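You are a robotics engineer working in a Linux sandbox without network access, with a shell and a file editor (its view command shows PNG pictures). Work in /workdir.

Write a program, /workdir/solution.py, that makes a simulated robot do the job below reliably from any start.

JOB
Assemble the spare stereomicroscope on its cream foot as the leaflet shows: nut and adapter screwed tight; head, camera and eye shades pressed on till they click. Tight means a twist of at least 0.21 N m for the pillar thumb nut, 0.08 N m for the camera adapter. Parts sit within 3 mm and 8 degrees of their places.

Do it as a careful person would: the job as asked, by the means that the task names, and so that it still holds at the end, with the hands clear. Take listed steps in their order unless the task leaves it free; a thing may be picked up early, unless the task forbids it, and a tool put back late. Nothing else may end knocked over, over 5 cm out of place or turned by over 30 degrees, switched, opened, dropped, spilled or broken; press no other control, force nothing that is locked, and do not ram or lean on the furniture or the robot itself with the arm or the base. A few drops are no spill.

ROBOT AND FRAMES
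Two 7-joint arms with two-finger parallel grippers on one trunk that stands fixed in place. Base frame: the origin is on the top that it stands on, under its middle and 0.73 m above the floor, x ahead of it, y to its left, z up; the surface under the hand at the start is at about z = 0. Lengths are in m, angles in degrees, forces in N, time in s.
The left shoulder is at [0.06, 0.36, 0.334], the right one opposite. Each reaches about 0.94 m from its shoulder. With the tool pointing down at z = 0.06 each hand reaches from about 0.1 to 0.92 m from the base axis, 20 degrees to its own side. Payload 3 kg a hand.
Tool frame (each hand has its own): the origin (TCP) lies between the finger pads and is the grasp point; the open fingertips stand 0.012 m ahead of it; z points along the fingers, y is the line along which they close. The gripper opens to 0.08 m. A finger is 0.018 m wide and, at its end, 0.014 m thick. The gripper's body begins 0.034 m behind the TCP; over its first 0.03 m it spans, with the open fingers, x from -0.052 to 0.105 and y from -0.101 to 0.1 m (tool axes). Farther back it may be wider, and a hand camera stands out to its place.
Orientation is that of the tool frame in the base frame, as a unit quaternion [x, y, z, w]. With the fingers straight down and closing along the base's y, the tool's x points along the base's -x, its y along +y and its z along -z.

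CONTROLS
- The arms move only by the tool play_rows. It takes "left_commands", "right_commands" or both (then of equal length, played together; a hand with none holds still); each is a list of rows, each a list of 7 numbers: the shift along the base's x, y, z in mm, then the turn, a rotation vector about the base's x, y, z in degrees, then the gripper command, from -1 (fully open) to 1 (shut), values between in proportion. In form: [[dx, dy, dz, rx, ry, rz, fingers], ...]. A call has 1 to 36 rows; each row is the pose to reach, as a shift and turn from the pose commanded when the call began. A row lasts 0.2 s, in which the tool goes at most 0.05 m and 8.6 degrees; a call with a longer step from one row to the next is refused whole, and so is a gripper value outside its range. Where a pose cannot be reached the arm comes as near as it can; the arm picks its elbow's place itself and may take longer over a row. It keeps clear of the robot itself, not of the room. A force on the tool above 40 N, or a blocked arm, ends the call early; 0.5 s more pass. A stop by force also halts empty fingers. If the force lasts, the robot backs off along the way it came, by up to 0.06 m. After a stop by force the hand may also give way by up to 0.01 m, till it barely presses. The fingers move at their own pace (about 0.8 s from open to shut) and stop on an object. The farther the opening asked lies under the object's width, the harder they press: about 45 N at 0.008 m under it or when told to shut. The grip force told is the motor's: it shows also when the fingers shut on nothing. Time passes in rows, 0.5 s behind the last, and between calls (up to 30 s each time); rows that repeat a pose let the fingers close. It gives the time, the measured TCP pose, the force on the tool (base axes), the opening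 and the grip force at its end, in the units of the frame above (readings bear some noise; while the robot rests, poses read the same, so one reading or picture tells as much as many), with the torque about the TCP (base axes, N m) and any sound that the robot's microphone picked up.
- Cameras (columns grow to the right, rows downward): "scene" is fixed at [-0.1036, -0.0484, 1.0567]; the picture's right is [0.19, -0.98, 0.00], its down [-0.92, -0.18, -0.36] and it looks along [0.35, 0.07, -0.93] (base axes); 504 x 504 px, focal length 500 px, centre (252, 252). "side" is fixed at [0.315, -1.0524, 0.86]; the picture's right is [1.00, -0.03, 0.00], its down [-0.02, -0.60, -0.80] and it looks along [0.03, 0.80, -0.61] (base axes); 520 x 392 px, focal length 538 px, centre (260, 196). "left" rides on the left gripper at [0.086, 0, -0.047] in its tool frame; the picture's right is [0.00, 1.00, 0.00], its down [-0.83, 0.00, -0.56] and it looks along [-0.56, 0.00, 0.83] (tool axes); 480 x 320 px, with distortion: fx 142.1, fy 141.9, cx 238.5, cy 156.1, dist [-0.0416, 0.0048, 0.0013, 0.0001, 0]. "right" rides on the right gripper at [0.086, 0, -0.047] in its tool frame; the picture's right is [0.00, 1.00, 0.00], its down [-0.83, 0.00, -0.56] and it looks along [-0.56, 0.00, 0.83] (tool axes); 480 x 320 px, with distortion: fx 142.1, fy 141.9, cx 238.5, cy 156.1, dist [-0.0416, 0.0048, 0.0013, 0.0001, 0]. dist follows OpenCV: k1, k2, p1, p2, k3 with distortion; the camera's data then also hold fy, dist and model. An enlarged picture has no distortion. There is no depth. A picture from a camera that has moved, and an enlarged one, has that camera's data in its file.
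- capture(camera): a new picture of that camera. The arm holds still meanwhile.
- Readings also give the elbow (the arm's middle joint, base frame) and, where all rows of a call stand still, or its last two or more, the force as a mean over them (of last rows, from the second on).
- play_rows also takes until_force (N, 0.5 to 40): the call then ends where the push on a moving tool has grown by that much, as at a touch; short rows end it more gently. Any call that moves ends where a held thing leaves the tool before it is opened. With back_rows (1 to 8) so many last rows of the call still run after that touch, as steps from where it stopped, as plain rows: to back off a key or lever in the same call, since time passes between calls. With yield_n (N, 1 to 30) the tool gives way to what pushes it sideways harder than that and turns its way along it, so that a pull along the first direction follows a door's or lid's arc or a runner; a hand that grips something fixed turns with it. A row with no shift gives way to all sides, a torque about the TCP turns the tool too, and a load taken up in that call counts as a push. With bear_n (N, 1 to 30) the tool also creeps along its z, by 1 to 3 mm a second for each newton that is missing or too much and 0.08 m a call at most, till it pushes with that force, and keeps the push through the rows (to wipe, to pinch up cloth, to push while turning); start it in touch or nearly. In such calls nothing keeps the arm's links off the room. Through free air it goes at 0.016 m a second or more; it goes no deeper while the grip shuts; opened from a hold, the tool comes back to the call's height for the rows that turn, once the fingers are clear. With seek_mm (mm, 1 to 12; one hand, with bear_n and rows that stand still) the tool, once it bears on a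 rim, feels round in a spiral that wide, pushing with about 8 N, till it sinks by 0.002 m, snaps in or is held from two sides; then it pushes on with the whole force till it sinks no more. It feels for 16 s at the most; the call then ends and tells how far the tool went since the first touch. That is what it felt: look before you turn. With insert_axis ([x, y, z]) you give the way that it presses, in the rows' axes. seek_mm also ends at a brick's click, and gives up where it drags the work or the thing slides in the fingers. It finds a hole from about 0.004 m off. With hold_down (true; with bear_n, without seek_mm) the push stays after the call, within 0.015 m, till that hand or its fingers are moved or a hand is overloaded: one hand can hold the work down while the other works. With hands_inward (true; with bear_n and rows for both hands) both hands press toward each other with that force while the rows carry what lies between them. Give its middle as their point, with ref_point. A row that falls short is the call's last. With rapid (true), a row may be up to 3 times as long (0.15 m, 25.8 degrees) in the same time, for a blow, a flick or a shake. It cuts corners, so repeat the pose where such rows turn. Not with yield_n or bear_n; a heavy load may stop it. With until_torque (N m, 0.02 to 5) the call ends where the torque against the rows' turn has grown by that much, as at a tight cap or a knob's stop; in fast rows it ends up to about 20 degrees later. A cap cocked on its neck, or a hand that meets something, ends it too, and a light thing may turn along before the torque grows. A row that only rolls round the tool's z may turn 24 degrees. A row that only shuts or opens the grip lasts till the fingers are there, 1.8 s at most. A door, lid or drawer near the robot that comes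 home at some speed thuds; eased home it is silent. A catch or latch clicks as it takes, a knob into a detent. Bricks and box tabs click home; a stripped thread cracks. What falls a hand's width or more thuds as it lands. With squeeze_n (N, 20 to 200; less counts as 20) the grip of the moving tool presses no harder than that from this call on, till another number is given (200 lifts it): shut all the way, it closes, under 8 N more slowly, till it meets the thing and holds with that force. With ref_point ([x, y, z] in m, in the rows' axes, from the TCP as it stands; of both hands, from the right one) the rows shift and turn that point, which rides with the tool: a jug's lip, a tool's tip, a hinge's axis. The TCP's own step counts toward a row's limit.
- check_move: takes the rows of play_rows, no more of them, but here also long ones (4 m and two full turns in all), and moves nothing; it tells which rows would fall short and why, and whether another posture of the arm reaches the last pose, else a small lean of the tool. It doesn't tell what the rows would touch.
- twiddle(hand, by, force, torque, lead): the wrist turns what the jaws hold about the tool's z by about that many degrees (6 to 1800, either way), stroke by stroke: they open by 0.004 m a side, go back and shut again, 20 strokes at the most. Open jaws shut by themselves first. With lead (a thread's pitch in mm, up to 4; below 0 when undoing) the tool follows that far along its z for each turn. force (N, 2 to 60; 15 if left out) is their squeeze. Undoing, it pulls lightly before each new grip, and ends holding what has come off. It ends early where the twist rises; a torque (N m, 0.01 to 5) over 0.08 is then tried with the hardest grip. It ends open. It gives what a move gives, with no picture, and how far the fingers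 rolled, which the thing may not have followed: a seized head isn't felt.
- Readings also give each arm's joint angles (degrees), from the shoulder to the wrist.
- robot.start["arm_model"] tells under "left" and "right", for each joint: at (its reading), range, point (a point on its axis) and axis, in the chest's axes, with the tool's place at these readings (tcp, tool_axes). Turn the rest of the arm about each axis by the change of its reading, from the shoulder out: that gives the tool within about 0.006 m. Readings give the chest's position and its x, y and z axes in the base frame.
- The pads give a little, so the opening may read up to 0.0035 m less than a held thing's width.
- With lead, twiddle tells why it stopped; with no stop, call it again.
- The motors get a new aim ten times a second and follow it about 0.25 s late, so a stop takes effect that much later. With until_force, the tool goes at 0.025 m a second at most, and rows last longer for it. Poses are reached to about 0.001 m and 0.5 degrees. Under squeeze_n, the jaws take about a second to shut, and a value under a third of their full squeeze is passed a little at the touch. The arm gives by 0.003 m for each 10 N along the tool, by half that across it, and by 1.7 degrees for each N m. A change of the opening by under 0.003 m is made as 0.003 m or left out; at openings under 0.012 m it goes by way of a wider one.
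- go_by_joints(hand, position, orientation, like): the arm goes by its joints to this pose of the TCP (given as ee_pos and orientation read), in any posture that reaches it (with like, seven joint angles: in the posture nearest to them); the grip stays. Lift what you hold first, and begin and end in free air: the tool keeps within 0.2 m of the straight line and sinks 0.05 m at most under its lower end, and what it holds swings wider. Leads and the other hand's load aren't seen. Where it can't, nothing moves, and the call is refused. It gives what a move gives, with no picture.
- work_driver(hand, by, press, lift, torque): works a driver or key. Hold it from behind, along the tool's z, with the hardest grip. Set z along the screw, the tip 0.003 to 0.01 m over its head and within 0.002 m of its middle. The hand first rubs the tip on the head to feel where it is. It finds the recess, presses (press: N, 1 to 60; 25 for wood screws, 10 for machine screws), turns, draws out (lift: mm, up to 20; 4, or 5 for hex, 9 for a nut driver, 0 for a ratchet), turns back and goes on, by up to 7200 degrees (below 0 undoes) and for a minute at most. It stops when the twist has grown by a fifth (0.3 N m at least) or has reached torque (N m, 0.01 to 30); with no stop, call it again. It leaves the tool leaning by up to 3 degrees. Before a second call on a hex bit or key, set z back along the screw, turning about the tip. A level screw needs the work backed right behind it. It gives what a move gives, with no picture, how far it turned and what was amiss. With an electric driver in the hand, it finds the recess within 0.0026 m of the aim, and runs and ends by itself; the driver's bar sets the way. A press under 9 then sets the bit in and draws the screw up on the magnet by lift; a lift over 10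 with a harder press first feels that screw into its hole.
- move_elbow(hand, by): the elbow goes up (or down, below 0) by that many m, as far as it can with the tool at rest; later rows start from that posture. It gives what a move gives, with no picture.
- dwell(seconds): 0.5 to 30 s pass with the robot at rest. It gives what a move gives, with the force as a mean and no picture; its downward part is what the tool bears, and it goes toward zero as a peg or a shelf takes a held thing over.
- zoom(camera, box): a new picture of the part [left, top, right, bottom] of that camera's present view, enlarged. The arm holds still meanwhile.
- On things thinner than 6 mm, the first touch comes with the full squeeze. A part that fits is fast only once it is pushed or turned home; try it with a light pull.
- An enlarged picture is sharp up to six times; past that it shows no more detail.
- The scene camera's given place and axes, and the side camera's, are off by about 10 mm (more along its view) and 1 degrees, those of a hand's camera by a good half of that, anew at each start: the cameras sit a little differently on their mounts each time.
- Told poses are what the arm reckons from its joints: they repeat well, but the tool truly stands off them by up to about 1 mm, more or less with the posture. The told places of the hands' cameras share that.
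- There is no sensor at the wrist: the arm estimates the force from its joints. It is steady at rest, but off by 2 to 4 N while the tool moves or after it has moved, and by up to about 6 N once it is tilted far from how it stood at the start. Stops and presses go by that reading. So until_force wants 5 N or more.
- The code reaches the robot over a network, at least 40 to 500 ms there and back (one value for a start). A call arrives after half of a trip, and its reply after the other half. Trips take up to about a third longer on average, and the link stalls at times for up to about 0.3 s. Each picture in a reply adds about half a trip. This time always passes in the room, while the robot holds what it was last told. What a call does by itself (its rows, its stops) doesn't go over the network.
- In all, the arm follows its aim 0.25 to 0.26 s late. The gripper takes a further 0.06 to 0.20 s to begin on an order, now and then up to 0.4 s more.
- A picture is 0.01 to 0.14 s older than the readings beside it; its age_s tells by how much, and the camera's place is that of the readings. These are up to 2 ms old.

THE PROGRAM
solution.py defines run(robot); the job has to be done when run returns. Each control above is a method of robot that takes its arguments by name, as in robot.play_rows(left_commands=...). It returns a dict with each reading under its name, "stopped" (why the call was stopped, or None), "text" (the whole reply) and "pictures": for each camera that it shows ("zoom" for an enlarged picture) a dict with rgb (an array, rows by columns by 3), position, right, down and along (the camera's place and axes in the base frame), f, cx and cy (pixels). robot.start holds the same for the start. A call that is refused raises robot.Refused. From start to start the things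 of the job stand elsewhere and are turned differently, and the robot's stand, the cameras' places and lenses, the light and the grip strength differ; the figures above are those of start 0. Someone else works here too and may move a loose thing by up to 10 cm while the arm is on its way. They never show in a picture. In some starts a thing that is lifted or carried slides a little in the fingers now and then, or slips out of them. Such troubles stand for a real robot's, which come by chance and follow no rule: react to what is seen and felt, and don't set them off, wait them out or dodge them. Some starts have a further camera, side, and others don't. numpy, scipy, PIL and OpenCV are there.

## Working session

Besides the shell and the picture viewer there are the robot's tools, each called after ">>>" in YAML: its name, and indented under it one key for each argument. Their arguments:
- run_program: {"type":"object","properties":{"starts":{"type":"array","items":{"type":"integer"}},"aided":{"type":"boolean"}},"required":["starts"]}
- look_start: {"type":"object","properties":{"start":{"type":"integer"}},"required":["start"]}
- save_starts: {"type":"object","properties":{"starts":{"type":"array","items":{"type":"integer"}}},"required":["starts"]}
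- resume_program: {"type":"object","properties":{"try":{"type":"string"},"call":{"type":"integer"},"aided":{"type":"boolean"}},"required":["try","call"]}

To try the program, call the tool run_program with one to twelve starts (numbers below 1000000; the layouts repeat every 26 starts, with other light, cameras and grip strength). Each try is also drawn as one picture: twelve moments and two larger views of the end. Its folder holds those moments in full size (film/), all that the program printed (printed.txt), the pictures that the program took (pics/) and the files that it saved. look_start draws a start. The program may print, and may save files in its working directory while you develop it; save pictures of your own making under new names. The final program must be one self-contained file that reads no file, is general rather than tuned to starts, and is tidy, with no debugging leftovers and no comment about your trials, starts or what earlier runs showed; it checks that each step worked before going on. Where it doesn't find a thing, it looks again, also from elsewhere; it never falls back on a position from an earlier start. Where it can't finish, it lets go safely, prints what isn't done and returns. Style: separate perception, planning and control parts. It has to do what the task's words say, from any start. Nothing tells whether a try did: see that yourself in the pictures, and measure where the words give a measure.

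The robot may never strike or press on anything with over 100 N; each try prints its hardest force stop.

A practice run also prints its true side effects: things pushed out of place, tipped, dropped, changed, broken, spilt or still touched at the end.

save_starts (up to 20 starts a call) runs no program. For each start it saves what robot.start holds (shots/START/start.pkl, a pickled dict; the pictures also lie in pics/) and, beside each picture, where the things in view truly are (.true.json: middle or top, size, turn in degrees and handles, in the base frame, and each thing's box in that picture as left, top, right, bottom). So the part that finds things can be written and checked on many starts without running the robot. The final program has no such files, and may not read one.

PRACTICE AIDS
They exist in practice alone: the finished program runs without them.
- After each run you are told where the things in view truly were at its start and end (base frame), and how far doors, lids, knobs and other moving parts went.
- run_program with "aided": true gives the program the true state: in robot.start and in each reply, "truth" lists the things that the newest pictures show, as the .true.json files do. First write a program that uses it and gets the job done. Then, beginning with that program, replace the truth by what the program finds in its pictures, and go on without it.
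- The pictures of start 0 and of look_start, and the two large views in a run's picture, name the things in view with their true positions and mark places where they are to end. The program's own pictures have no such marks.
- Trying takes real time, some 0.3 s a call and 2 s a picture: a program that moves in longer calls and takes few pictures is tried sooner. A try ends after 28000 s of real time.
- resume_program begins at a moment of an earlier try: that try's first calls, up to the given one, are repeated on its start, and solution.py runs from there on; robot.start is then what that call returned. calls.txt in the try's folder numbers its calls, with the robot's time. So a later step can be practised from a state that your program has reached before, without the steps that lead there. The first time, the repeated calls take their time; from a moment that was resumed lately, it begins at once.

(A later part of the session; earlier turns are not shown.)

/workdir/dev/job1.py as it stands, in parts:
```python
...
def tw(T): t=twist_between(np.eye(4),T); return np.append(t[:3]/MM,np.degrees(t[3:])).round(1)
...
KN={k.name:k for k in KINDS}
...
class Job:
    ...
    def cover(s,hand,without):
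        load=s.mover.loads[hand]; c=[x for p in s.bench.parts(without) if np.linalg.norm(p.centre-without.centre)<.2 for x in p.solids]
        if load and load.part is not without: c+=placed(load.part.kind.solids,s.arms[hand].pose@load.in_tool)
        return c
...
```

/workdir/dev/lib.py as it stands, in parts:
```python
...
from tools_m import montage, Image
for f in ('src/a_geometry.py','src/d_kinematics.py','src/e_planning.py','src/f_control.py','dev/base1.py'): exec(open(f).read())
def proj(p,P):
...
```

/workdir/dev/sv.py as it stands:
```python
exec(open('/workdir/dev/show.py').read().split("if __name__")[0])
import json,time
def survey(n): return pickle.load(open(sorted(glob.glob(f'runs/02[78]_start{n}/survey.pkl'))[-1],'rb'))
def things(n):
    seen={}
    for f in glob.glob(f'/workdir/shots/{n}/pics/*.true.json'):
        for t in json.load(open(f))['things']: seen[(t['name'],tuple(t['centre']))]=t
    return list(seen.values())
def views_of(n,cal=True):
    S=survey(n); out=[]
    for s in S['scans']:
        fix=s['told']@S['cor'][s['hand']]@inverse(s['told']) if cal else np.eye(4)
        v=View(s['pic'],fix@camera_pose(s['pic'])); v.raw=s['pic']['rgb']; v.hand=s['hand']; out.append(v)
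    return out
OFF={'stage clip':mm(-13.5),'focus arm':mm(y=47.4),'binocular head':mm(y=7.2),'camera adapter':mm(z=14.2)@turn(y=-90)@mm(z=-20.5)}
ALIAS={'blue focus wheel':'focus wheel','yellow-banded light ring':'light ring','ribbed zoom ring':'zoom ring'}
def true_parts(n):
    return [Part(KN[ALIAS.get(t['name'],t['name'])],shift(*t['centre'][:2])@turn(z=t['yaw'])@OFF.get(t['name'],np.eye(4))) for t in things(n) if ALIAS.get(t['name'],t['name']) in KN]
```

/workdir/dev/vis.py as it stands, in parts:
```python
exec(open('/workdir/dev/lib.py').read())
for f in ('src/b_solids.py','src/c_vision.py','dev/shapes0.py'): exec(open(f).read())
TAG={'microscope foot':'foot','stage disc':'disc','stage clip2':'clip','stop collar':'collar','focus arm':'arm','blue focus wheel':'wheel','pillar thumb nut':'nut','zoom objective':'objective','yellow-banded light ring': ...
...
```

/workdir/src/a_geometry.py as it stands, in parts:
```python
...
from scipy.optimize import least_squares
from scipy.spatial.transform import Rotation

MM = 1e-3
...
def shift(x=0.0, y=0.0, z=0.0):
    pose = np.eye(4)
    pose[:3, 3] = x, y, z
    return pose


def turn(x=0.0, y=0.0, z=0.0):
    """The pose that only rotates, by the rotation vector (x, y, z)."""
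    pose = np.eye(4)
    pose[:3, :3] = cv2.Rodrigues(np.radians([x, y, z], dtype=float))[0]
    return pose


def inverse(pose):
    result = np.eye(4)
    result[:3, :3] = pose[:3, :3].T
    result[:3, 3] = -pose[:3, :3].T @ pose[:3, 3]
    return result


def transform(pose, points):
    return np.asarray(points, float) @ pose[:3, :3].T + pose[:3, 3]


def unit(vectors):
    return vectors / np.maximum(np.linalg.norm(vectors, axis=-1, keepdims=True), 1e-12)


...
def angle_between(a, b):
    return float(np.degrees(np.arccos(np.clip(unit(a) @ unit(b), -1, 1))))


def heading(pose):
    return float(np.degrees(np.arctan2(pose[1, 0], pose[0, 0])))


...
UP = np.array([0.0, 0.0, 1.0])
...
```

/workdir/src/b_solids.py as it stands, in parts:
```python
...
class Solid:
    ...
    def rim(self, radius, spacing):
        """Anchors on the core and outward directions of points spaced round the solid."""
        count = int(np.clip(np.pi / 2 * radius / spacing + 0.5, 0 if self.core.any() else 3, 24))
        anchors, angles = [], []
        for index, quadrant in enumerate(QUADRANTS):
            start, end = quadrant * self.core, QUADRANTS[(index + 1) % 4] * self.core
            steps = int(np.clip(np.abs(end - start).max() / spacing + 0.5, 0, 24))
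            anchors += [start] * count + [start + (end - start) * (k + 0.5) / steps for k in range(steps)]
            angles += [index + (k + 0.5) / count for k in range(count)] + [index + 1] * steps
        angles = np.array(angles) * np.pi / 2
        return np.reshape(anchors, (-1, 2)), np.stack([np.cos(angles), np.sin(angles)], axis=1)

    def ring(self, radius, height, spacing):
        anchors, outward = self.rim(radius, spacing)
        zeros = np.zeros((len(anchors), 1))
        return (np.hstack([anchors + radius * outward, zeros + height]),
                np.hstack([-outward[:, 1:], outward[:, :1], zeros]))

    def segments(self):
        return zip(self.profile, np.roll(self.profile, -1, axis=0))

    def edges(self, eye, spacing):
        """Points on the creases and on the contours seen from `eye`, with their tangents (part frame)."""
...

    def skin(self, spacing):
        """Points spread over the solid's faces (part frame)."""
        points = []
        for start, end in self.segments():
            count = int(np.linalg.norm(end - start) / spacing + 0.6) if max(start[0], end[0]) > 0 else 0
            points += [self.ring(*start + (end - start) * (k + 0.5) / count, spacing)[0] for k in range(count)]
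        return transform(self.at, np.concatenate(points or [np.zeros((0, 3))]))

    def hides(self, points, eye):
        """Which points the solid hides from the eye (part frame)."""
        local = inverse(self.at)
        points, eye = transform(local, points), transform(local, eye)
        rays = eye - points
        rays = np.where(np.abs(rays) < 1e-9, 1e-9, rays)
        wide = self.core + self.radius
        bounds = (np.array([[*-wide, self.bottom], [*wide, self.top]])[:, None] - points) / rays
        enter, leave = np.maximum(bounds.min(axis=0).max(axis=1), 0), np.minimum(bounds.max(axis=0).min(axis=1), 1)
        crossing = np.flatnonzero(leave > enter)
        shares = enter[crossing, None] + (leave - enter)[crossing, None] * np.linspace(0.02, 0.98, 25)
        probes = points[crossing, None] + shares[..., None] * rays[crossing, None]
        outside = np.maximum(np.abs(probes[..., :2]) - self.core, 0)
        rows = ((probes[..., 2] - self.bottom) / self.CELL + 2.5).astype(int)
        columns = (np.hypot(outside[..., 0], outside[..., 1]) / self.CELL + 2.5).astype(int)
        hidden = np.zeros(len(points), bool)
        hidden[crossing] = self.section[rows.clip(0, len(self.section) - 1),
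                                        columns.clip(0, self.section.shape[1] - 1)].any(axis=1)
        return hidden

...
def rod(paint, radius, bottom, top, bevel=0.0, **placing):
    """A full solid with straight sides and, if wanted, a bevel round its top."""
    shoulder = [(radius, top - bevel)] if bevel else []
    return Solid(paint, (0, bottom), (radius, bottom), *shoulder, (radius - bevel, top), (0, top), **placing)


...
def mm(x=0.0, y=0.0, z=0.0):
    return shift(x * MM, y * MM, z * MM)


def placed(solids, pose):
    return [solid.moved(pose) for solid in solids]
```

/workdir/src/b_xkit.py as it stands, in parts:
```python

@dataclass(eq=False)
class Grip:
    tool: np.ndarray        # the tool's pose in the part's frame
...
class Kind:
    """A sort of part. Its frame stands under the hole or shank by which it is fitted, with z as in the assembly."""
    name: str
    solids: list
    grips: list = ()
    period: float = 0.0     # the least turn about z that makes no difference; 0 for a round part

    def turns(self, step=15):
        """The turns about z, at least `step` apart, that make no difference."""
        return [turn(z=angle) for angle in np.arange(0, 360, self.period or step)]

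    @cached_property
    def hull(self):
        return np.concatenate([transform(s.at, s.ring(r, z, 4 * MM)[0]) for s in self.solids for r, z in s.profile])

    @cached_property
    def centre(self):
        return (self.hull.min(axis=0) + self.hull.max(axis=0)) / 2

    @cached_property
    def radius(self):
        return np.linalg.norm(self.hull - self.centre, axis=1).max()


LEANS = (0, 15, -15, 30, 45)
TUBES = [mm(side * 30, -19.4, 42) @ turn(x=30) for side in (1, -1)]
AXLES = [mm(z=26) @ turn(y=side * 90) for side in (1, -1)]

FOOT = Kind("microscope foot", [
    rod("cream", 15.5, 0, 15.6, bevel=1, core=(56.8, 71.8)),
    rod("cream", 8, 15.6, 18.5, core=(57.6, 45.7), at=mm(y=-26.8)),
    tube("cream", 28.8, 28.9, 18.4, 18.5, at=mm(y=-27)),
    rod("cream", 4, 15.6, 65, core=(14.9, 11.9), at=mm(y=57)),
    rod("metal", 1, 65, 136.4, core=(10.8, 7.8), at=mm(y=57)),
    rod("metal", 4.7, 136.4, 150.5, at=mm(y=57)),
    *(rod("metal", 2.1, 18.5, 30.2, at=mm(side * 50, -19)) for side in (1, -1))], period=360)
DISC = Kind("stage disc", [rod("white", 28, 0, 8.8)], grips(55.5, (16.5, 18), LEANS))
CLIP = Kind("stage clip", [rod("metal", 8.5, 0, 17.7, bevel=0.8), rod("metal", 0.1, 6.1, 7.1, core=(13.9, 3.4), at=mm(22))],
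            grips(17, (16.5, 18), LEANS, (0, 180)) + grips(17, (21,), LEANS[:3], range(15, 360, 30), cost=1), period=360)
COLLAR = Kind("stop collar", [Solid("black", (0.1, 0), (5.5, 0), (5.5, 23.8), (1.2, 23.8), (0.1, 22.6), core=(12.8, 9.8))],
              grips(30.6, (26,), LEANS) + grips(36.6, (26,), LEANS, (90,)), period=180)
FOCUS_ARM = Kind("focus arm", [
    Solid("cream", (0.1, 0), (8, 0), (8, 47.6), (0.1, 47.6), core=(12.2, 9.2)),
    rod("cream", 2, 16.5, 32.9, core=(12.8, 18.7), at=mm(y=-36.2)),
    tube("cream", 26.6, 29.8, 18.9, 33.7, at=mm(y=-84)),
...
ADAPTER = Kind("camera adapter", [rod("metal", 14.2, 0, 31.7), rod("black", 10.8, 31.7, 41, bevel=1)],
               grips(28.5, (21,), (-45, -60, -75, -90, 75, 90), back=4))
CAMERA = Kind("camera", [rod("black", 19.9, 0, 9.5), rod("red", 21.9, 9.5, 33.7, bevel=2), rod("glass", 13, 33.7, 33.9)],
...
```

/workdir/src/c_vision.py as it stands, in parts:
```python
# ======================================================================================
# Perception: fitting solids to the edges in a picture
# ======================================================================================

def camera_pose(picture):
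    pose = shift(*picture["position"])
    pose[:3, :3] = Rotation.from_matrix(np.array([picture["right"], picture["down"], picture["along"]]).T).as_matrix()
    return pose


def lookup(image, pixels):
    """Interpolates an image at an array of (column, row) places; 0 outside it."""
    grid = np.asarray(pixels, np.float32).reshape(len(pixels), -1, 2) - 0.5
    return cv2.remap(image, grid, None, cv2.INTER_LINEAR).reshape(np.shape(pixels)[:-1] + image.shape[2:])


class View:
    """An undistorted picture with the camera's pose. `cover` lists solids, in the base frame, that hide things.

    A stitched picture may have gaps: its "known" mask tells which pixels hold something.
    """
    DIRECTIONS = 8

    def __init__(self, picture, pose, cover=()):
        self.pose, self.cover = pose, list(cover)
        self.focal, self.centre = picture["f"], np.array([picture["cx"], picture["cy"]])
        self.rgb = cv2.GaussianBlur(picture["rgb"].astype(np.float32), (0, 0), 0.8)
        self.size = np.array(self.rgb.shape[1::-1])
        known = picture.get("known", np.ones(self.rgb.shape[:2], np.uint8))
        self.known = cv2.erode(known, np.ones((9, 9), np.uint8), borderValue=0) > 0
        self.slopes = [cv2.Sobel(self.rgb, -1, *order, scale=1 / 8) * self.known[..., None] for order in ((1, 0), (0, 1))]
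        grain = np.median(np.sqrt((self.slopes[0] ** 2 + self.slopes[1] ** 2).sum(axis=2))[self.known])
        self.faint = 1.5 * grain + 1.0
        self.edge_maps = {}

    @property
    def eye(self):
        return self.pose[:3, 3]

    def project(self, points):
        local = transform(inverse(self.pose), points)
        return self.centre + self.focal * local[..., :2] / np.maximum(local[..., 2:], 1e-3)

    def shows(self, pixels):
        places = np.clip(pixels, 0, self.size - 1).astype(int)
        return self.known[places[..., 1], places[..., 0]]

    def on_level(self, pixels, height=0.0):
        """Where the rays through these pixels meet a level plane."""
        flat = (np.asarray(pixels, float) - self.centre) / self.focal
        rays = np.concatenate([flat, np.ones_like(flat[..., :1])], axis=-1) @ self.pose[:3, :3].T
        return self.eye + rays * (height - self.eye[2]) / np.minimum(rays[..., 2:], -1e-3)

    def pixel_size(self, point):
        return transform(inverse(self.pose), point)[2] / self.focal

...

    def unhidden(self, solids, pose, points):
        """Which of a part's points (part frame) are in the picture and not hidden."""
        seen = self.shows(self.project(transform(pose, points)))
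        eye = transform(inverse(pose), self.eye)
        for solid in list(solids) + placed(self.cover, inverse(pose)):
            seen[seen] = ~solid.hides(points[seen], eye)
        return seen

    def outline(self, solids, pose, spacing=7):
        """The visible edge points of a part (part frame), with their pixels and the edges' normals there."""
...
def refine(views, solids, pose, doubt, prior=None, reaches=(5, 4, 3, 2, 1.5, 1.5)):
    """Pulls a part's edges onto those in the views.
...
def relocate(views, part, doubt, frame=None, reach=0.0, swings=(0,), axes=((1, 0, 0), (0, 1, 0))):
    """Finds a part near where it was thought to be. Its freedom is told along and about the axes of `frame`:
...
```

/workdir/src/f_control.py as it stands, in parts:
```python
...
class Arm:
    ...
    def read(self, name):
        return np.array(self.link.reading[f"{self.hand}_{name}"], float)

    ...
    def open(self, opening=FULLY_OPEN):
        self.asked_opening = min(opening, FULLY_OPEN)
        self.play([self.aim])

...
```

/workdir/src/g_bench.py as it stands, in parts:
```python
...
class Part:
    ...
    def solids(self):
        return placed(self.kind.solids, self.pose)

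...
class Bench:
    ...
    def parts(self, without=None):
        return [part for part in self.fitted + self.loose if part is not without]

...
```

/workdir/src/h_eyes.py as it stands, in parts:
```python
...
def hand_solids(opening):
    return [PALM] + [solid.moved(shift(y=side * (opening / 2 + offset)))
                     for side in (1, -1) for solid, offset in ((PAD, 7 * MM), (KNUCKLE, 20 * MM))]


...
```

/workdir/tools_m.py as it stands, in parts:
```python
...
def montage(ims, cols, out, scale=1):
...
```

```bash
cd /workdir && export OMP_NUM_THREADS=1 OPENBLAS_NUM_THREADS=1; python3 - <<'E'
import re
def sub(f,a,b):
    s=open(f).read(); assert s.count(a)==1,(f,a[:50],s.count(a)); open(f,'w').write(s.replace(a,b))
s=open('src/b_solids.py').read()
i=s.index('    def skin(self'); j=s.index('    def hides(')
s=s[:i]+'''    def skin(self, spacing):
        """Points spread over the solid's faces (part frame)."""
        points = []
        for start, end in self.segments():
            count = int(np.linalg.norm(end - start) / spacing) + 1 if max(start[0], end[0]) > 0 else 0
            points += [self.ring(*start + (end - start) * (k + 0.5) / count, spacing)[0] for k in range(count)]
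            if start[0] == 0:
                xs, ys = (np.linspace(-half, half, int(2 * half / spacing) + 1) for half in self.core)
                points.append([(x, y, start[1]) for x in xs for y in ys])
        return transform(self.at, np.concatenate(points))

    def corners(self, spacing=4 * MM):
        """Points on all the creases (part frame)."""
        return transform(self.at, np.concatenate([self.ring(r, z, spacing)[0] for r, z in self.profile]))

'''+s[j:]
open('src/b_solids.py','w').write(s)
sub('src/a_geometry.py','from scipy.spatial.transform','from scipy.spatial import ConvexHull\nfrom scipy.spatial.transform')
sub('src/b_xkit.py','''np.concatenate([transform(s.at, s.ring(r, z, 4 * MM)[0]) for s in self.solids for r, z in s.profile])''','''np.concatenate([solid.corners() for solid in self.solids])''')
sub('src/b_xkit.py','''        return np.linalg.norm(self.hull - self.centre, axis=1).max()
''','''        return np.linalg.norm(self.hull - self.centre, axis=1).max()

    @cached_property
    def skin(self):
        """Points spread over the faces, and the number of each one's paint."""
        patches = [solid.skin(max(self.radius / 16, 1.6 * MM)) for solid in self.solids]
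        paints = [list(PAINTS).index(solid.paint) for solid in self.solids]
        return np.concatenate(patches), np.repeat(paints, [len(patch) for patch in patches])

    @cached_property
    def rests(self):
        """The ways in which the part can stay on a table, with its centre over the origin; upright comes first."""
        faces = ConvexHull(self.hull - self.centre).equations
        footings = -faces[:, :3] * faces[:, 3:]
        stable = (footings @ faces[:, :3].T + faces[:, 3]).max(axis=1) < 0.02 * MM
        downs = [-UP]
        for down in faces[stable][np.argsort(-faces[stable, 3]), :3]:
            down = down if self.period else np.array([-np.hypot(*down[:2]), 0, down[2]])
            if all(angle_between(down, other) > 25 for other in downs):
                downs.append(down)
        tilts = [turn(*unit(np.cross(down, -UP) + (0, 1e-9, 0)) * angle_between(down, -UP)) for down in downs]
        return [shift(*-transform(t, self.centre)[:2], -transform(t, self.hull)[:, 2].min()) @ t for t in tilts]
''')
sub('src/b_xkit.py','''@dataclass(eq=False)
class Grip:''','''# Each paint against the bench's wood, in logarithms: red to green, blue to green, how far these may stray,
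# and the least and the greatest brightness.
PAINTS = dict(cream=(-0.21, 0.23, 0.15, -0.3, 3), black=(-0.22, 0.29, 0.25, -3, -0.15),
              metal=(-0.23, 0.29, 0.25, -3, 3), glass=(-0.38, 0.43, 0.3, -3, 3), blue=(-0.55, 0.8, 0.3, -3, 3),
              green=(-0.88, 0, 0.4, -3, 3), red=(0.6, 0.22, 0.45, -3, 3), yellow=(-0.05, -0.2, 0.45, -3, 3))
GROUNDS = dict(wood=(0, 0, 0.1, -3, 3), mat=(-0.68, 0.54, 0.1, -3, 3))


@dataclass(eq=False)
class Grip:''')
s=open('src/b_xkit.py').read().replace('"white"','"cream"')
s=s.replace('''FOOT = Kind(''','''STAND = Kind("robot's stand", [
    rod("black", 50, 0, 100), rod("black", 1, 80, 125, core=(104, 25), at=mm(-15)),
    rod("black", 30, 0, 900, at=mm(z=100) @ turn(y=-10)),
    *(rod("cream", 75, 0, 140, core=(40, 0), at=mm(20, side * 360)) for side in (1, -1)),
    *(rod("cream", 1, 0, 30, core=(89, 99), at=mm(-10, side * 360)) for side in (1, -1)),
    *(rod("cream", 60, 140, 330, at=mm(60, side * 360)) for side in (1, -1))])
EASEL = Kind("leaflet", [
    rod("cream", 1, -4, 0, core=(146, 211.5), at=mm(z=4) @ turn(y=-55) @ mm(147)),
    rod("metal", 1, 0, 3, core=(94, 211.5), at=mm(95))], period=360)
FOOT = Kind(''')
open('src/b_xkit.py','w').write(s)
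sub('src/c_vision.py','''    def __init__(self, picture, pose, cover=()):
        self.pose, self.cover = pose, list(cover)
''','''    def __init__(self, picture, pose, cover=(), wood=None):
        self.pose, self.cover, self.wood = pose, list(cover), wood
''')
sub('src/c_vision.py','''    def unhidden(self''','''    def colouring(self, paints):
        """For each of the paints, how well each pixel matches it, from 0 to 1."""
        red, green, blue = np.moveaxis(np.log(self.rgb + 8) - self.wood, -1, 0)
        level = (red + green + blue) / 3
        return np.array([np.clip(np.minimum(level - least, greatest - level) / 0.3 + 0.5, 0, 1)
                         / (1 + (np.hypot(red - green - redness, blue - green - blueness) / stray) ** 4)
                         for redness, blueness, stray, least, greatest in paints.values()], np.float32)

    @cached_property
    def foreground(self):
        return 1 - self.colouring(GROUNDS).max(axis=0)

    @cached_property
    def paint_maps(self):
        return self.colouring(PAINTS) * self.foreground

    def open_pixels(self):
        """Which pixels hold something other than the cover."""
        mask = self.known.astype(np.uint8)
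        for solid in self.cover:
            corners = solid.corners(10 * MM)
            corners[:, 2] = np.minimum(corners[:, 2], self.eye[2] - 0.02)
            cv2.fillConvexPoly(mask, cv2.convexHull(self.project(corners).astype(np.int32)), 0)
        return mask > 0

    def patches(self, kind, pose):
        """Points on the faces that a part turns to the camera (base frame), and their paints."""
        points, paints = kind.skin
        points = transform(pose, points)
        order = np.argsort(np.linalg.norm(points - self.eye, axis=1))
        cell = max(kind.radius / 9, 3 * MM) / self.pixel_size(transform(pose, kind.centre))
        nearest = order[np.unique(self.project(points[order]) // cell @ (1, 1000), return_index=True)[1]]
        return points[nearest], paints[nearest]

    def unhidden(self''')
open('src/c_wsurvey.py','w').write('''
# ======================================================================================
# Perception: finding things in pictures that look down on the bench
# ======================================================================================

def wood_tone(picture):
    """The logarithms of the usual red, green and blue of the bench's wood."""
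    tones = np.log(picture["rgb"][picture["known"] > 0] + 8.0)
    return np.median(tones[tones[:, 0] - tones[:, 2] > 0.45], axis=0).astype(np.float32)


def bench_top(views):
    """The lowest and the highest corner of the wooden top, as far as the views show it."""
    spots = []
    for view in views:
        wood = cv2.erode(((view.colouring(GROUNDS)[0] > 0.7) & view.known).astype(np.uint8), np.ones((7, 7), np.uint8))
        spots.append(view.on_level(np.argwhere(wood)[:, ::-1])[:, :2])
    return np.percentile(np.concatenate(spots), (0.2, 99.8), axis=0) + [[-4 * MM], [4 * MM]]


class Finder:
    """Finds parts by their colours and then by their edges. What has been found covers its share of the views."""
    LEAST_MATCH, LEAST_MERIT = 0.62, 0.25

    def __init__(self, views, known, top):
        self.views, self.top = [copy.copy(view) for view in views if view.paint_maps.size], top
        self.note(known)

    def note(self, parts):
        self.maps = []
        for view in self.views:
            view.cover = view.cover + [solid for part in parts for solid in part.solids]
            maps = np.where(view.open_pixels(), view.paint_maps - 0.5, 0)
            self.maps.append(np.pad(maps, ((0, 0), (1, 1), (1, 1))))

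    def sweep(self, kind, pose, shifts):
        """How well the part's colours match, from 0 to 1, with the pose shifted by each of the shifts."""
        total, count = np.zeros(len(shifts)), 1
        for view, maps in zip(self.views, self.maps):
            middle = view.project(transform(pose, kind.centre))
            if (np.abs(middle - view.size / 2) - view.size / 2).max() > (kind.radius + shifts.max()) / MM:
                continue
            points, paints = view.patches(kind, pose)
            pixels = view.project(points)
            flow = np.array([view.project(points + MM * axis) - pixels for axis in np.eye(3)[:2]]) / MM
            places = (pixels + 1 + (shifts @ flow.reshape(2, -1)).reshape(len(shifts), -1, 2)).astype(int)
            places = np.clip(places, 0, view.size + 1)
            total += maps[paints, places[..., 1], places[..., 0]].sum(axis=1)
            count += np.count_nonzero(view.shows(pixels))
        return 0.5 + total / count

    def scan(self, kind, poses, reach, step):
        """The best colour match, and its pose, among these poses shifted over the table by up to `reach`."""
        steps = np.arange(-int(reach / step), int(reach / step) + 1) * step
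        shifts = np.stack(np.meshgrid(steps, steps), axis=-1).reshape(-1, 2)
        matches = np.array([self.sweep(kind, pose, shifts) for pose in poses])
        index, best = np.unravel_index(matches.argmax(), matches.shape)
        return matches.max(), shift(*shifts[best]) @ poses[index]

    def locate(self, kind, rest, spot, reach, turns=None):
        """The likeliest pose of a part near a spot, and its merit: the product of colour match and edge support."""
        step = max(kind.radius / 8, 3 * MM)
        swing = np.degrees(2 * step / kind.radius)
        if turns is None:
            period = kind.period if abs(rest[2, 2]) > 0.99 else 360
            turns = np.arange(0, period or 1, swing * 1.5)
        match, pose = self.scan(kind, [shift(*spot) @ turn(z=angle) @ rest for angle in turns], reach, step * 1.5)
        if match < self.LEAST_MATCH - 0.08:
            return 0.0, pose
        upright = pose @ inverse(rest)
        swings = np.arange(-2, 3) * swing / 2.5 if len(turns) > 1 else (0,)
        match, pose = self.scan(kind, [upright @ turn(z=angle) @ rest for angle in swings], 1.5 * step, step / 2)
        if match < self.LEAST_MATCH:
            return 0.0, pose
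        fit = relocate(self.views, Part(kind, pose), (5, 5, 0.3, 0.1, 0.1, 5))
        return fit.support * self.sweep(kind, fit.pose, np.zeros((1, 2)))[0], fit.pose

    def blobs(self):
        """The patches of foreground over the bench that nothing covers yet, those seen most steeply first."""
        found = []
        for view in self.views:
            mask = ((view.foreground > 0.5) & cv2.erode(view.open_pixels().astype(np.uint8), np.ones((7, 7))) > 0)
            mask = cv2.morphologyEx(mask.astype(np.uint8), cv2.MORPH_OPEN, np.ones((4, 4), np.uint8))
            for contour in cv2.findContours(mask, cv2.RETR_EXTERNAL, cv2.CHAIN_APPROX_SIMPLE)[0]:
                middle, radius = cv2.minEnclosingCircle(contour)
                spot = view.on_level(middle, 0.02)[:2]
                if 7 < radius < 130 and cv2.contourArea(contour) > 110 and ((spot > self.top[0]) & (spot < self.top[1])).all():
                    found.append((np.linalg.norm(spot - view.eye[:2]), spot, radius * MM))
        return [(spot, radius) for _, spot, radius in sorted(found, key=lambda blob: blob[0])]

    def gather(self, kinds, any_rest=False):
        """As many as can be found of these parts."""
        kinds, found, tried = list(kinds), [], []
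        for _ in range(3):
            candidates = []
            for spot, radius in self.blobs():
                if any(np.linalg.norm(spot - other) < 0.018 and abs(radius - size) < 0.012 for other, size in tried):
                    continue
                tried.append((spot, radius))
                for kind in set(kinds):
                    if radius > 0.45 * kind.radius:
                        for rest in kind.rests if any_rest else [kind.rests[kind.usual_rest]]:
                            merit, pose = self.locate(kind, rest, spot, abs(radius - 0.8 * kind.radius) + 0.008)
                            candidates.append((merit, Part(kind, pose)))
            before = len(found)
            for merit, part in sorted(candidates, key=lambda candidate: -candidate[0]):
                if merit > self.LEAST_MERIT and part.kind in kinds and not any(part.overlaps(other) for other in found):
                    kinds.remove(part.kind)
                    part.merit = merit
                    found.append(part)
            self.candidates = getattr(self, "candidates", []) + candidates
            if len(found) == before or not kinds:
                break
            self.note(found[before:])
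        return found
''')
sub('src/b_xkit.py','''0 for a round part
''','''0 for a round part
    usual_rest: int = 0
''')
sub('src/g_bench.py','''    @property
    def blocks(self):''','''    def overlaps(self, other):
        """Whether the two parts' ground plans cut each other by more than a little."""
        plans = [cv2.convexHull(np.float32(transform(p.pose, p.kind.hull)[:, :2])) for p in (self, other)]
        return cv2.intersectConvexConvex(*plans)[0] > 0.15 * min(map(cv2.contourArea, plans))

    @property
    def blocks(self):''')
E
python3 - <<'E'
exec(open('/workdir/dev/sv.py').read())
for k in KN.values():
    if k not in (STAND,EASEL,FOOT): print(k.name,len(k.skin[0]),round(k.radius*1000),[(tuple((-r[2,:3]).round(2).tolist()),round(transform(r,k.centre)[2]*1000)) for r in k.rests])
E
```

```text
stage disc 2098 28 [((-0.0, -0.0, -1.0), 4), ((0.0, -0.0, 1.0), 4), ((-1.0, -0.0, -0.0), 28)]
stage clip 892 24 [((-0.0, -0.0, -1.0), 9), ((0.35, -0.0, 0.94), 6), ((0.15, -0.99, -0.0), 6), ((0.15, 0.99, -0.0), 6), ((-1.0, -0.0, -0.0), 22)]
stop collar 2572 25 [((-0.0, -0.0, -1.0), 12), ((0.0, -0.0, 1.0), 12), ((0.0, -1.0, -0.0), 15), ((0.0, 1.0, -0.0), 15), ((-1.0, -0.0, -0.0), 18), ((1.0, -0.0, -0.0), 18), ((-0.71, 0.71, -0.0), 21), ((-0.71, -0.71, -0.0), 21), ((0.71, 0.71, -0.0), 21), ((0.71, -0.71, -0.0), 21)]
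focus arm 1892 71 [((-0.0, -0.0, -1.0), 24), ((0.0, -0.14, 0.99), 19), ((0.52, -0.14, -0.84), 25), ((-0.52, -0.14, -0.84), 25), ((-1.0, -0.1, 0.0), 33), ((1.0, -0.1, 0.0), 33), ((-0.51, 0.86, 0.0), 63), ((0.51, 0.86, 0.0), 63), ((0.0, 1.0, -0.0), 65), ((0.0, -1.0, -0.0), 65)]
pillar thumb nut 1342 18 [((-0.0, -0.0, -1.0), 10), ((0.0, -0.0, 1.0), 10), ((-1.0, -0.0, -0.0), 15)]
focus wheel 2104 21 [((-0.0, -0.0, -1.0), 10), ((0.0, -0.0, 1.0), 10), ((-1.0, -0.0, -0.0), 18)]
light ring 3816 34 [((-0.0, -0.0, -1.0), 18), ((0.0, -0.0, 1.0), 18), ((-0.98, -0.0, -0.17), 28)]
zoom objective 2980 48 [((-0.0, -0.0, -1.0), 44), ((-0.99, -0.0, -0.17), 26), ((0.0, -0.0, 1.0), 44)]
zoom ring 2412 30 [((-0.0, -0.0, -1.0), 10), ((0.0, -0.0, 1.0), 10), ((-1.0, -0.0, -0.0), 28)]
binocular head 2732 57 [((-0.0, -0.0, -1.0), 35), ((0.0, 0.41, 0.91), 27), ((0.0, -0.96, -0.29), 28), ((0.0, 1.0, -0.0), 35), ((0.0, -0.5, 0.87), 36), ((1.0, -0.0, -0.0), 45), ((-1.0, -0.0, -0.0), 45)]
camera adapter 2264 25 [((-0.0, -0.0, -1.0), 20), ((-1.0, -0.0, -0.0), 14), ((0.0, -0.0, 1.0), 20)]
camera 4378 26 [((-0.0, -0.0, -1.0), 17), ((0.0, -0.0, 1.0), 17), ((-1.0, -0.0, -0.0), 22)]
eyepiece 3124 27 [((-0.0, -0.0, -1.0), 25), ((-1.0, -0.0, 0.01), 14), ((0.0, -0.0, 1.0), 25)]
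eye shade 1668 20 [((-0.0, -0.0, -1.0), 9), ((0.0, -0.0, 1.0), 9), ((-0.99, -0.0, -0.14), 17)]
```

```bash
cd /workdir && export OMP_NUM_THREADS=1 OPENBLAS_NUM_THREADS=1; sed -i 's/(-45, -60, -75, -90, 75, 90), back=4))/(-45, -60, -75, -90, 75, 90), back=4), usual_rest=1)/' src/b_xkit.py
python3 - <<'E'
s=open('/workdir/dev/sv.py').read()
s=s.replace("v=View(s['pic'],fix@camera_pose(s['pic']))","v=View(s['pic'],fix@camera_pose(s['pic']),placed(hand_solids(.08),s['tool']),wood_tone(s['pic']))")
s+='''
def draw(v,parts,gain=1.2):
    im=np.clip(255*(v.raw/255*gain)**.8,0,255).astype('u1'); c=v.cover; v.cover=[]
    for p in parts:
        for u,w in (v.outline(p.kind.solids,p.pose,5)[1]).astype(int): im[w:w+2,u:u+2]=(255,0,0)
    v.cover=c; return im
'''
open('/workdir/dev/sv.py','w').write(s)
E
cat > dev/t_find.py <<'E'
exec(open('/workdir/dev/sv.py').read())
ims=[]
for n in map(int,sys.argv[1:]):
    t=time.time(); V=views_of(n,False); top=bench_top(V); F=Finder(V,[Part(STAND,np.eye(4))],top)
    m,e=F.locate(EASEL,np.eye(4),(.52,.05),.25,np.arange(-24,25,8)); easel=Part(EASEL,e); F.note([easel])
    foot=F.gather([FOOT]); t1=time.time()
    print(n,top.ravel().round(3),'easel',round(m,2),e[:2,3].round(3),round(heading(e),1),'foot',[(round(f.merit,2),tw(inverse(survey(n)['foot'])@f.pose)[[0,1,5]]) for f in foot],round(t1-t,1))
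    ims+=[draw(v,[easel]+foot) for v in V]
montage(ims[:8],4,'m.png',.55)
E
python3 dev/t_find.py 0 1 2 4 2>&1 | tail -12 | cut -c1-220
```

```text
0 [-0.05 -0.61  0.73  0.63] easel 0.11 [0.51 0.05] -1.7 foot [] 1.4
1 [-0.05 -0.61  0.74  0.59] easel 0.09 [0.5 0. ] -6.4 foot [] 2.4
2 [-0.07 -0.61  0.73  0.74] easel 0.13 [0.52 0.15] 5.2 foot [] 1.9
4 [-0.05 -0.61  0.73  0.54] easel 0.24 [ 0.52 -0.16] 5.2 foot [] 1.8
```

```bash
cd /workdir && export OMP_NUM_THREADS=1 OPENBLAS_NUM_THREADS=1; cat >> dev/t_find.py <<'E'
print([(s.round(2),round(r*1000)) for s,r in F.blobs()][:30], [(round(m,2)) for m,p in F.candidates])
montage([draw(v,[easel]+foot) for v in V]+[np.uint8(255*np.dstack([m[0],m[1],v.foreground-.5][::1] if 0 else [m[0,1:-1,1:-1]+.5,m[1,1:-1,1:-1]+.5,v.foreground])) for v,m in zip(V,F.maps)],4,'m.png',.55)
E
python3 dev/t_find.py 0 2>&1 | tail -12 | cut -c1-900
```

```text
0 [-0.05 -0.61  0.73  0.63] easel 0.11 [0.51 0.05] -1.7 foot [] 1.7
[(array([0.34, 0.4 ]), 21), (array([ 0.29, -0.13]), 58), (array([0.23, 0.19]), 18), (array([ 0.28, -0.37]), 86), (array([0.19, 0.19]), 53), (array([0.4 , 0.36]), 24), (array([0.26, 0.38]), 21), (array([ 0.32, -0.23]), 32), (array([0.45, 0.48]), 73), (array([ 0.32, -0.24]), 32), (array([0.32, 0.27]), 31), (array([0.32, 0.28]), 31), (array([ 0.12, -0.1 ]), 23), (array([0.4 , 0.27]), 26), (array([0.19, 0.35]), 82), (array([ 0.43, -0.19]), 21), (array([0.4 , 0.26]), 27), (array([ 0.43, -0.18]), 21), (array([0.26, 0.36]), 23), (array([0.28, 0.36]), 109), (array([ 0.55, -0.23]), 22), (array([0.23, 0.2 ]), 20), (array([0.4 , 0.35]), 27), (array([ 0.29, -0.12]), 67), (array([ 0.45, -0.13]), 22), (array([0.33, 0.38]), 23), (array([0.56, 0.27]), 34), (array([ 0.13, -0.1 ]), 24), (array([ 0.3 , -0.14]), 67), (array([0.18, 0.17]), 34)]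 [0.0, 0.0, 0.0, 0.0, 0.0, 0.0, 0.0, 0.0]
```

View /workdir/m.png

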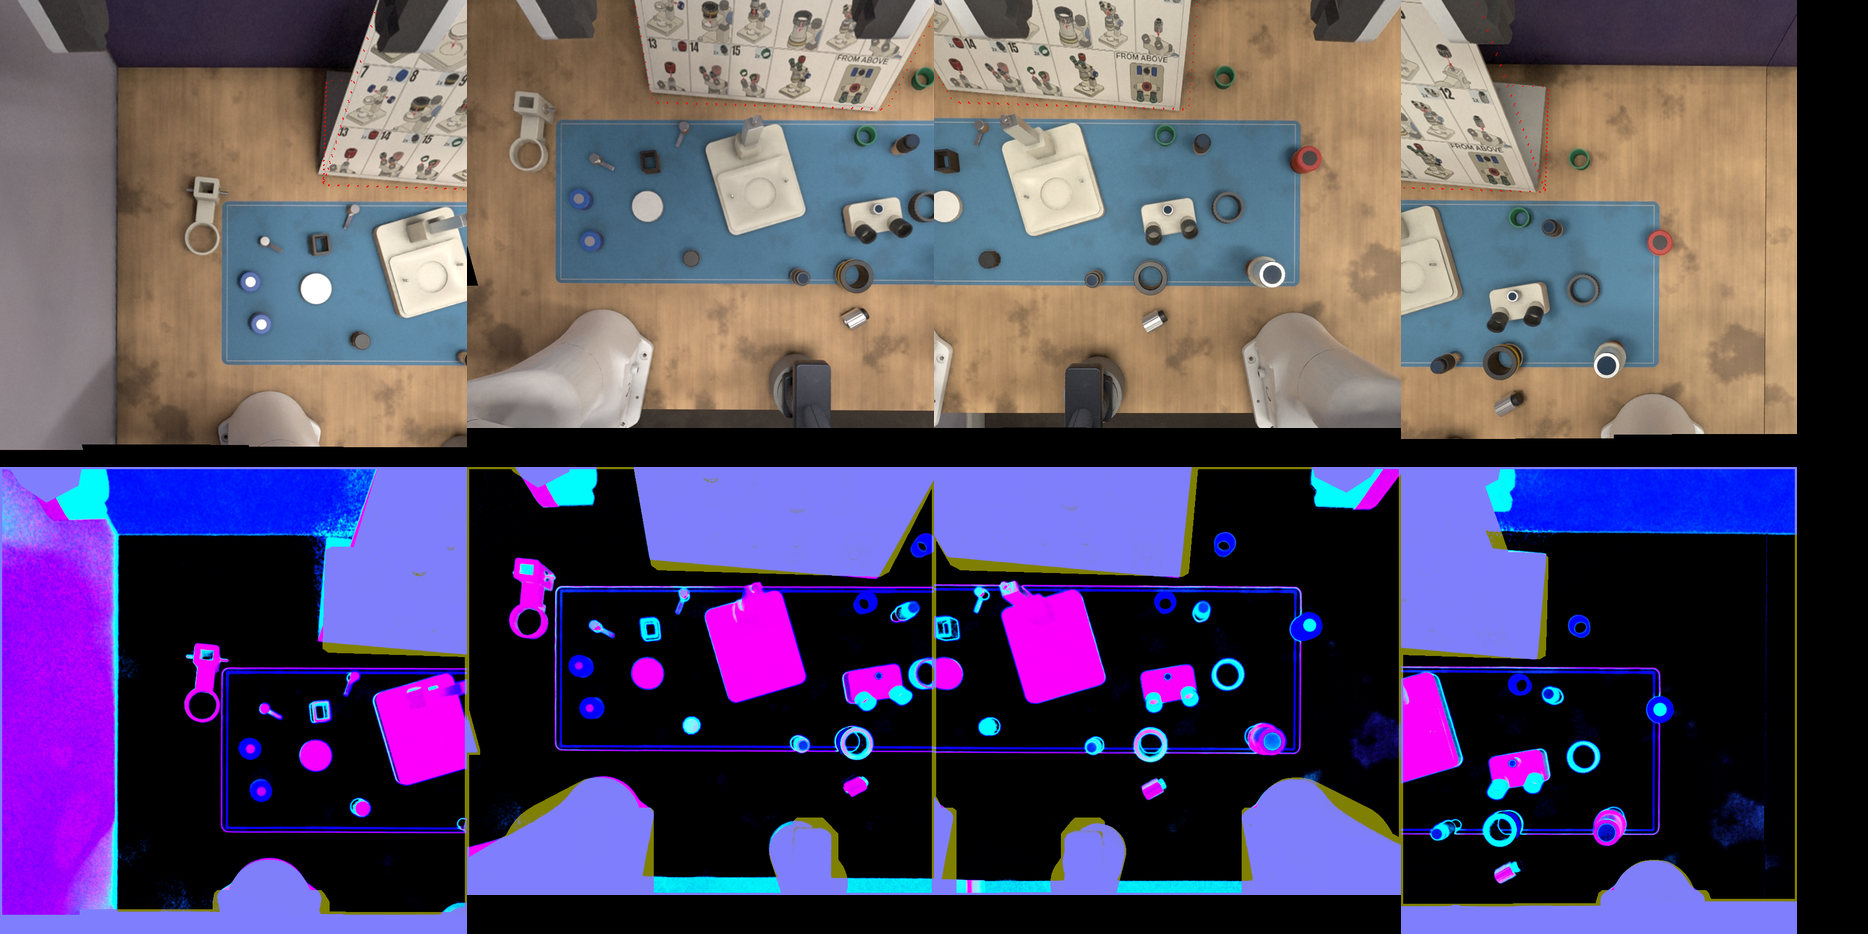

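```bash
cd /workdir && export OMP_NUM_THREADS=1 OPENBLAS_NUM_THREADS=1; cat > dev/ed.py <<'E'
def sub(f,a,b):
    f='/workdir/'+f; s=open(f).read(); assert s.count(a)==1,(f,a[:60],s.count(a)); open(f,'w').write(s.replace(a,b))
def between(f,a,b,new):
    f='/workdir/'+f; s=open(f).read(); assert s.count(a)==1,(f,a[:60],s.count(a)); i=s.index(a); j=s.index(b,i+len(a)) if b else len(s); open(f,'w').write(s[:i]+new+s[j:])
E
python3 - <<'E'
exec(open('/workdir/dev/ed.py').read())
f='src/c_wsurvey.py'
between(f,'    def locate(self','    def gather(','''    def locate(self, kind, rest, spot, reach, turns=None):
        """The likeliest pose of a part near a spot, and its merit: the product of colour match and edge support."""
        step = max(kind.radius / 6, 4 * MM)
        if turns is None:
            period = kind.period if abs(rest[2, 2]) > 0.99 else 360
            turns = np.arange(0, period or 1, np.degrees(2 * step / kind.radius))
        match, pose = self.scan(kind, [shift(*spot) @ turn(z=angle) @ rest for angle in turns], reach, step)
        while step > 2.5 * MM and match > self.LEAST_MATCH - 0.08:
            step /= 2
            swings = np.arange(-1, 2) * np.degrees(2 * step / kind.radius) if len(turns) > 1 else (0,)
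            upright = pose @ inverse(rest)
            match, pose = self.scan(kind, [upright @ turn(z=angle) @ rest for angle in swings], 2.1 * step, step)
        if match < self.LEAST_MATCH:
            return 0.0, pose
        fit = relocate(self.views, Part(kind, pose), (5, 5, 0.3, 0.1, 0.1, 5))
        return fit.support * self.sweep(kind, fit.pose, np.zeros((1, 2)))[0], fit.pose

    def blobs(self):
        """The patches of foreground over the bench that nothing covers yet, those seen most steeply first."""
        found, square = [], np.ones((7, 7), np.uint8)
        for view in self.views:
            mask = cv2.erode(np.uint8(view.open_pixels()), square) * (view.foreground > 0.5)
            mask = cv2.morphologyEx(mask, cv2.MORPH_OPEN, square[:4, :4])
            for contour in cv2.findContours(mask, cv2.RETR_EXTERNAL, cv2.CHAIN_APPROX_SIMPLE)[0]:
                middle, radius = cv2.minEnclosingCircle(contour)
                spot = view.on_level(middle, 0.02)[:2]
                if radius < 180 and cv2.contourArea(contour) > 110 and ((spot > self.top[0]) & (spot < self.top[1])).all():
                    found.append((np.linalg.norm(spot - view.eye[:2]), spot, radius * MM))
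        return [(spot, radius) for _, spot, radius in sorted(found, key=lambda blob: blob[0])]

''')
sub('src/c_vision.py','''        return 1 - self.colouring(GROUNDS).max(axis=0)''','''        """How unlike both the wood and the mat each pixel is. Where those two meet counts as ground."""
        grounds = self.colouring(GROUNDS)
        seam = np.minimum(*(cv2.dilate(ground, np.ones((7, 7), np.uint8)) for ground in grounds))
        return 1 - np.maximum(grounds.max(axis=0), seam)''')
s=open('/workdir/dev/t_find.py').read(); s=s[:s.index('print([(s.round')]; s=s.replace("e[:2,3].round(3)","(e[:2,3]*1000).round()").replace("top.ravel().round(3)","(top.ravel()*1000).round()")
open('/workdir/dev/t_find.py','w').write(s)
E
python3 dev/t_find.py 0 4 1 2 3 5 6 7 8 9 10 11 12 2>&1 | tail -14 | cut -c1-220
```

```text
0 [ -49. -614.  726.  633.] easel 0.11 [519.  39.] 4.6 foot [] 1.7
4 [ -54. -614.  732.  536.] easel 0.21 [ 497. -136.] 3.6 foot [(np.float64(0.31), array([ 8.6,  0.5, -0.5]))] 2.5
1 [ -52. -614.  736.  588.] easel 0.1 [520. -30.] -1.2 foot [(np.float64(0.44), array([1.4, 2.2, 0.3]))] 2.4
2 [ -67. -613.  733.  737.] easel 0.11 [516. 188.] -6.9 foot [] 1.6
3 [ -43. -614.  742.  629.] easel 0.2 [515.   1.] 2.0 foot [] 2.7
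5 [ -54. -614.  733.  639.] easel 0.21 [509. -85.] -2.6 foot [(np.float64(0.27), array([ 1.3,  8.3, -0.1]))] 3.0
6 [ -54. -614.  727.  634.] easel 0.29 [510.  18.] -3.8 foot [(np.float64(0.33), array([ 3.7, -2.6,  0.1]))] 2.8
7 [ -55. -613.  732.  743.] easel 0.17 [496. 145.] -6.2 foot [] 2.0
8 [ -51. -614.  734.  631.] easel 0.12 [523. -41.] 6.7 foot [] 2.3
9 [ -59. -614.  732.  544.] easel 0.27 [486. -91.] 2.5 foot [] 1.8
10 [ -59. -613.  735.  545.] easel 0.17 [ 515. -111.] 0.4 foot [(np.float64(0.27), array([-4.7,  4. , -0. ]))] 2.4
11 [ -58. -614.  733.  541.] easel 0.35 [478. -54.] -0.0 foot [(np.float64(0.31), array([-0.6,  0.9,  0.2]))] 1.9
12 [ -59. -613.  736.  738.] easel 0.46 [522. 236.] 4.1 foot [] 1.6
```

View /workdir/m.png

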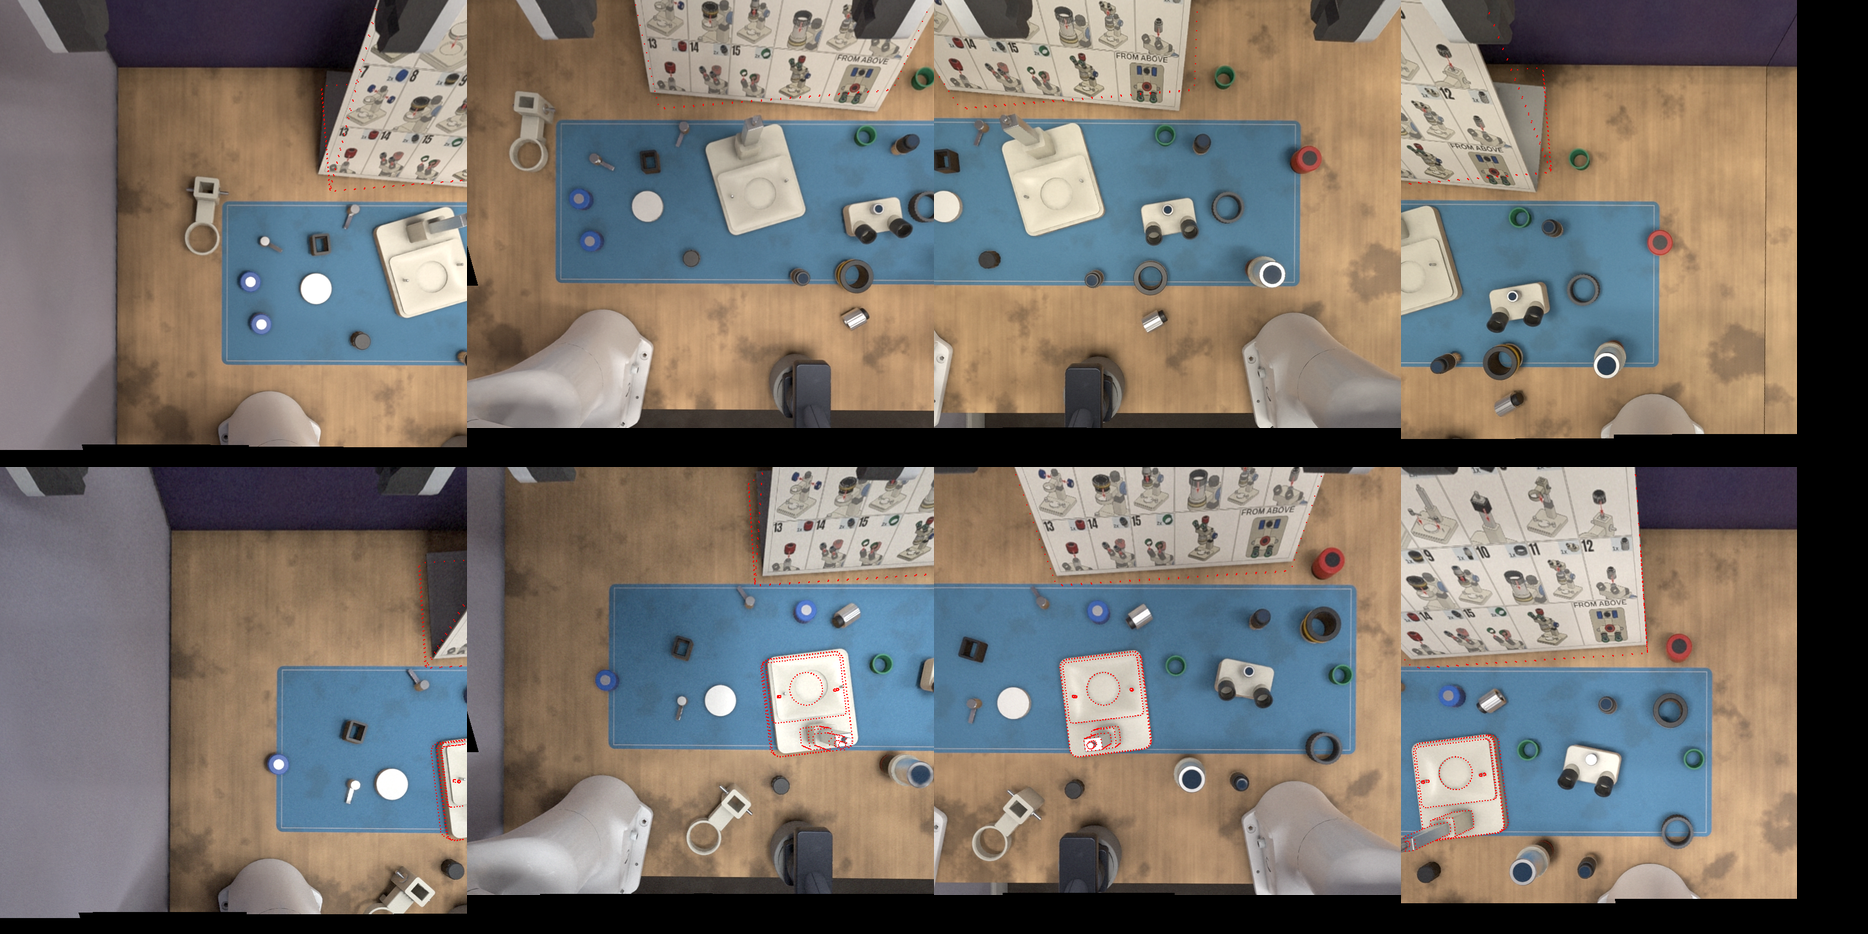

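```bash
cd /workdir && export OMP_NUM_THREADS=1 OPENBLAS_NUM_THREADS=1; python3 - <<'E'
exec(open('/workdir/dev/ed.py').read())
sub('src/b_xkit.py','solid.skin(max(self.radius / 16, 1.6 * MM))','solid.skin(self.grain)')
sub('src/b_xkit.py','''    @cached_property
    def skin(self):''','''    @cached_property
    def grain(self):
        return np.clip(self.radius / 18, 1.6 * MM, 5 * MM)

    @cached_property
    def skin(self):''')
sub('src/c_vision.py','max(kind.radius / 9, 3 * MM)','1.9 * kind.grain')
sub('src/b_solids.py','/ spacing + 0.5, 0, 24))','/ spacing + 0.5, 0, 60))')
E
cat > dev/t_easel.py <<'E'
exec(open('/workdir/dev/sv.py').read())
ims=[]
for n in map(int,sys.argv[1:]):
    V=views_of(n); top=bench_top(V); F=Finder(V,[Part(STAND,np.eye(4))],top)
    m,e=F.locate(EASEL,np.eye(4),(.52,.05),.25,np.arange(-24,25,8)); easel=Part(EASEL,e)
    f=refine(V,EASEL.solids[:1],e,(20,20,.1,.1,3,5),reaches=(12,10,8,6,4,3,2,2)); g=refine(V,EASEL.solids[1:],e,(20,20,.1,.1,.1,5),reaches=(12,10,8,6,4,3,2,2))
    print(n,round(m,2),(e[:2,3]*1000).round(),round(heading(e),1),tw(inverse(e)@f.pose),round(f.support,2),tw(inverse(e)@g.pose),round(g.support,2))
    for v in V[::3]:
        c=v.project(transform(e,(.08,np.sign(v.eye[1])*.2,0))).astype(int); im=np.pad(draw(v,[easel]),((200,200),(200,200),(0,0))); ims.append(im[c[1]+50:c[1]+350,c[0]+50:c[0]+350])
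montage(ims[:8],4,'m.png',1.5)
E
python3 dev/t_easel.py 0 1 4 5 2 3 6 7 2>&1 | cut -c1-200
```

```text
0 0.22 [512.  56.] -2.0 [ 2.7  3.2  0.2  0.  -4.2 -2.7] 0.54 [ 3.2  8.4  0.   0.  -0.  -2.8] 0.49
1 0.45 [512.  -9.] -6.5 [ 0.3  1.1  0.  -0.1 -7.6 -0. ] 0.56 [ 0.4 -0.   0.  -0.  -0.  -0. ] 0.51
4 0.39 [ 511. -145.] 3.9 [-0.2  4.  -0.   0.1 -4.9  0.1] 0.62 [ 1.2  4.7  0.   0.  -0.  -0.3] 0.39
5 0.34 [517. -79.] -1.9 [-0.   4.3 -0.  -0.  -6.2  0. ] 0.53 [ 0.3  5.5 -0.   0.  -0.   0.1] 0.55
2 0.45 [508. 166.] 1.2 [ 0.2 -2.9  0.  -0.1 -5.9 -0. ] 0.69 [ 0.6 -0.   0.   0.  -0.1 -0. ] 0.56
3 0.43 [504.  14.] 0.3 [ 0.2  0.4  0.  -0.1 -6.8  0. ] 0.53 [ 0.3  0.   0.   0.  -0.   0. ] 0.48
6 0.4 [514.  29.] -4.1 [ 0.2  5.2  0.  -0.1 -6.5 -0. ] 0.62 [ 0.6  7.   0.  -0.  -0.  -0.1] 0.52
7 0.45 [514. 145.] -5.3 [ 0.   0.5 -0.   0.  -4.4 -0. ] 0.61 [ 1.   0.2  0.  -0.  -0.  -0.1] 0.55
```

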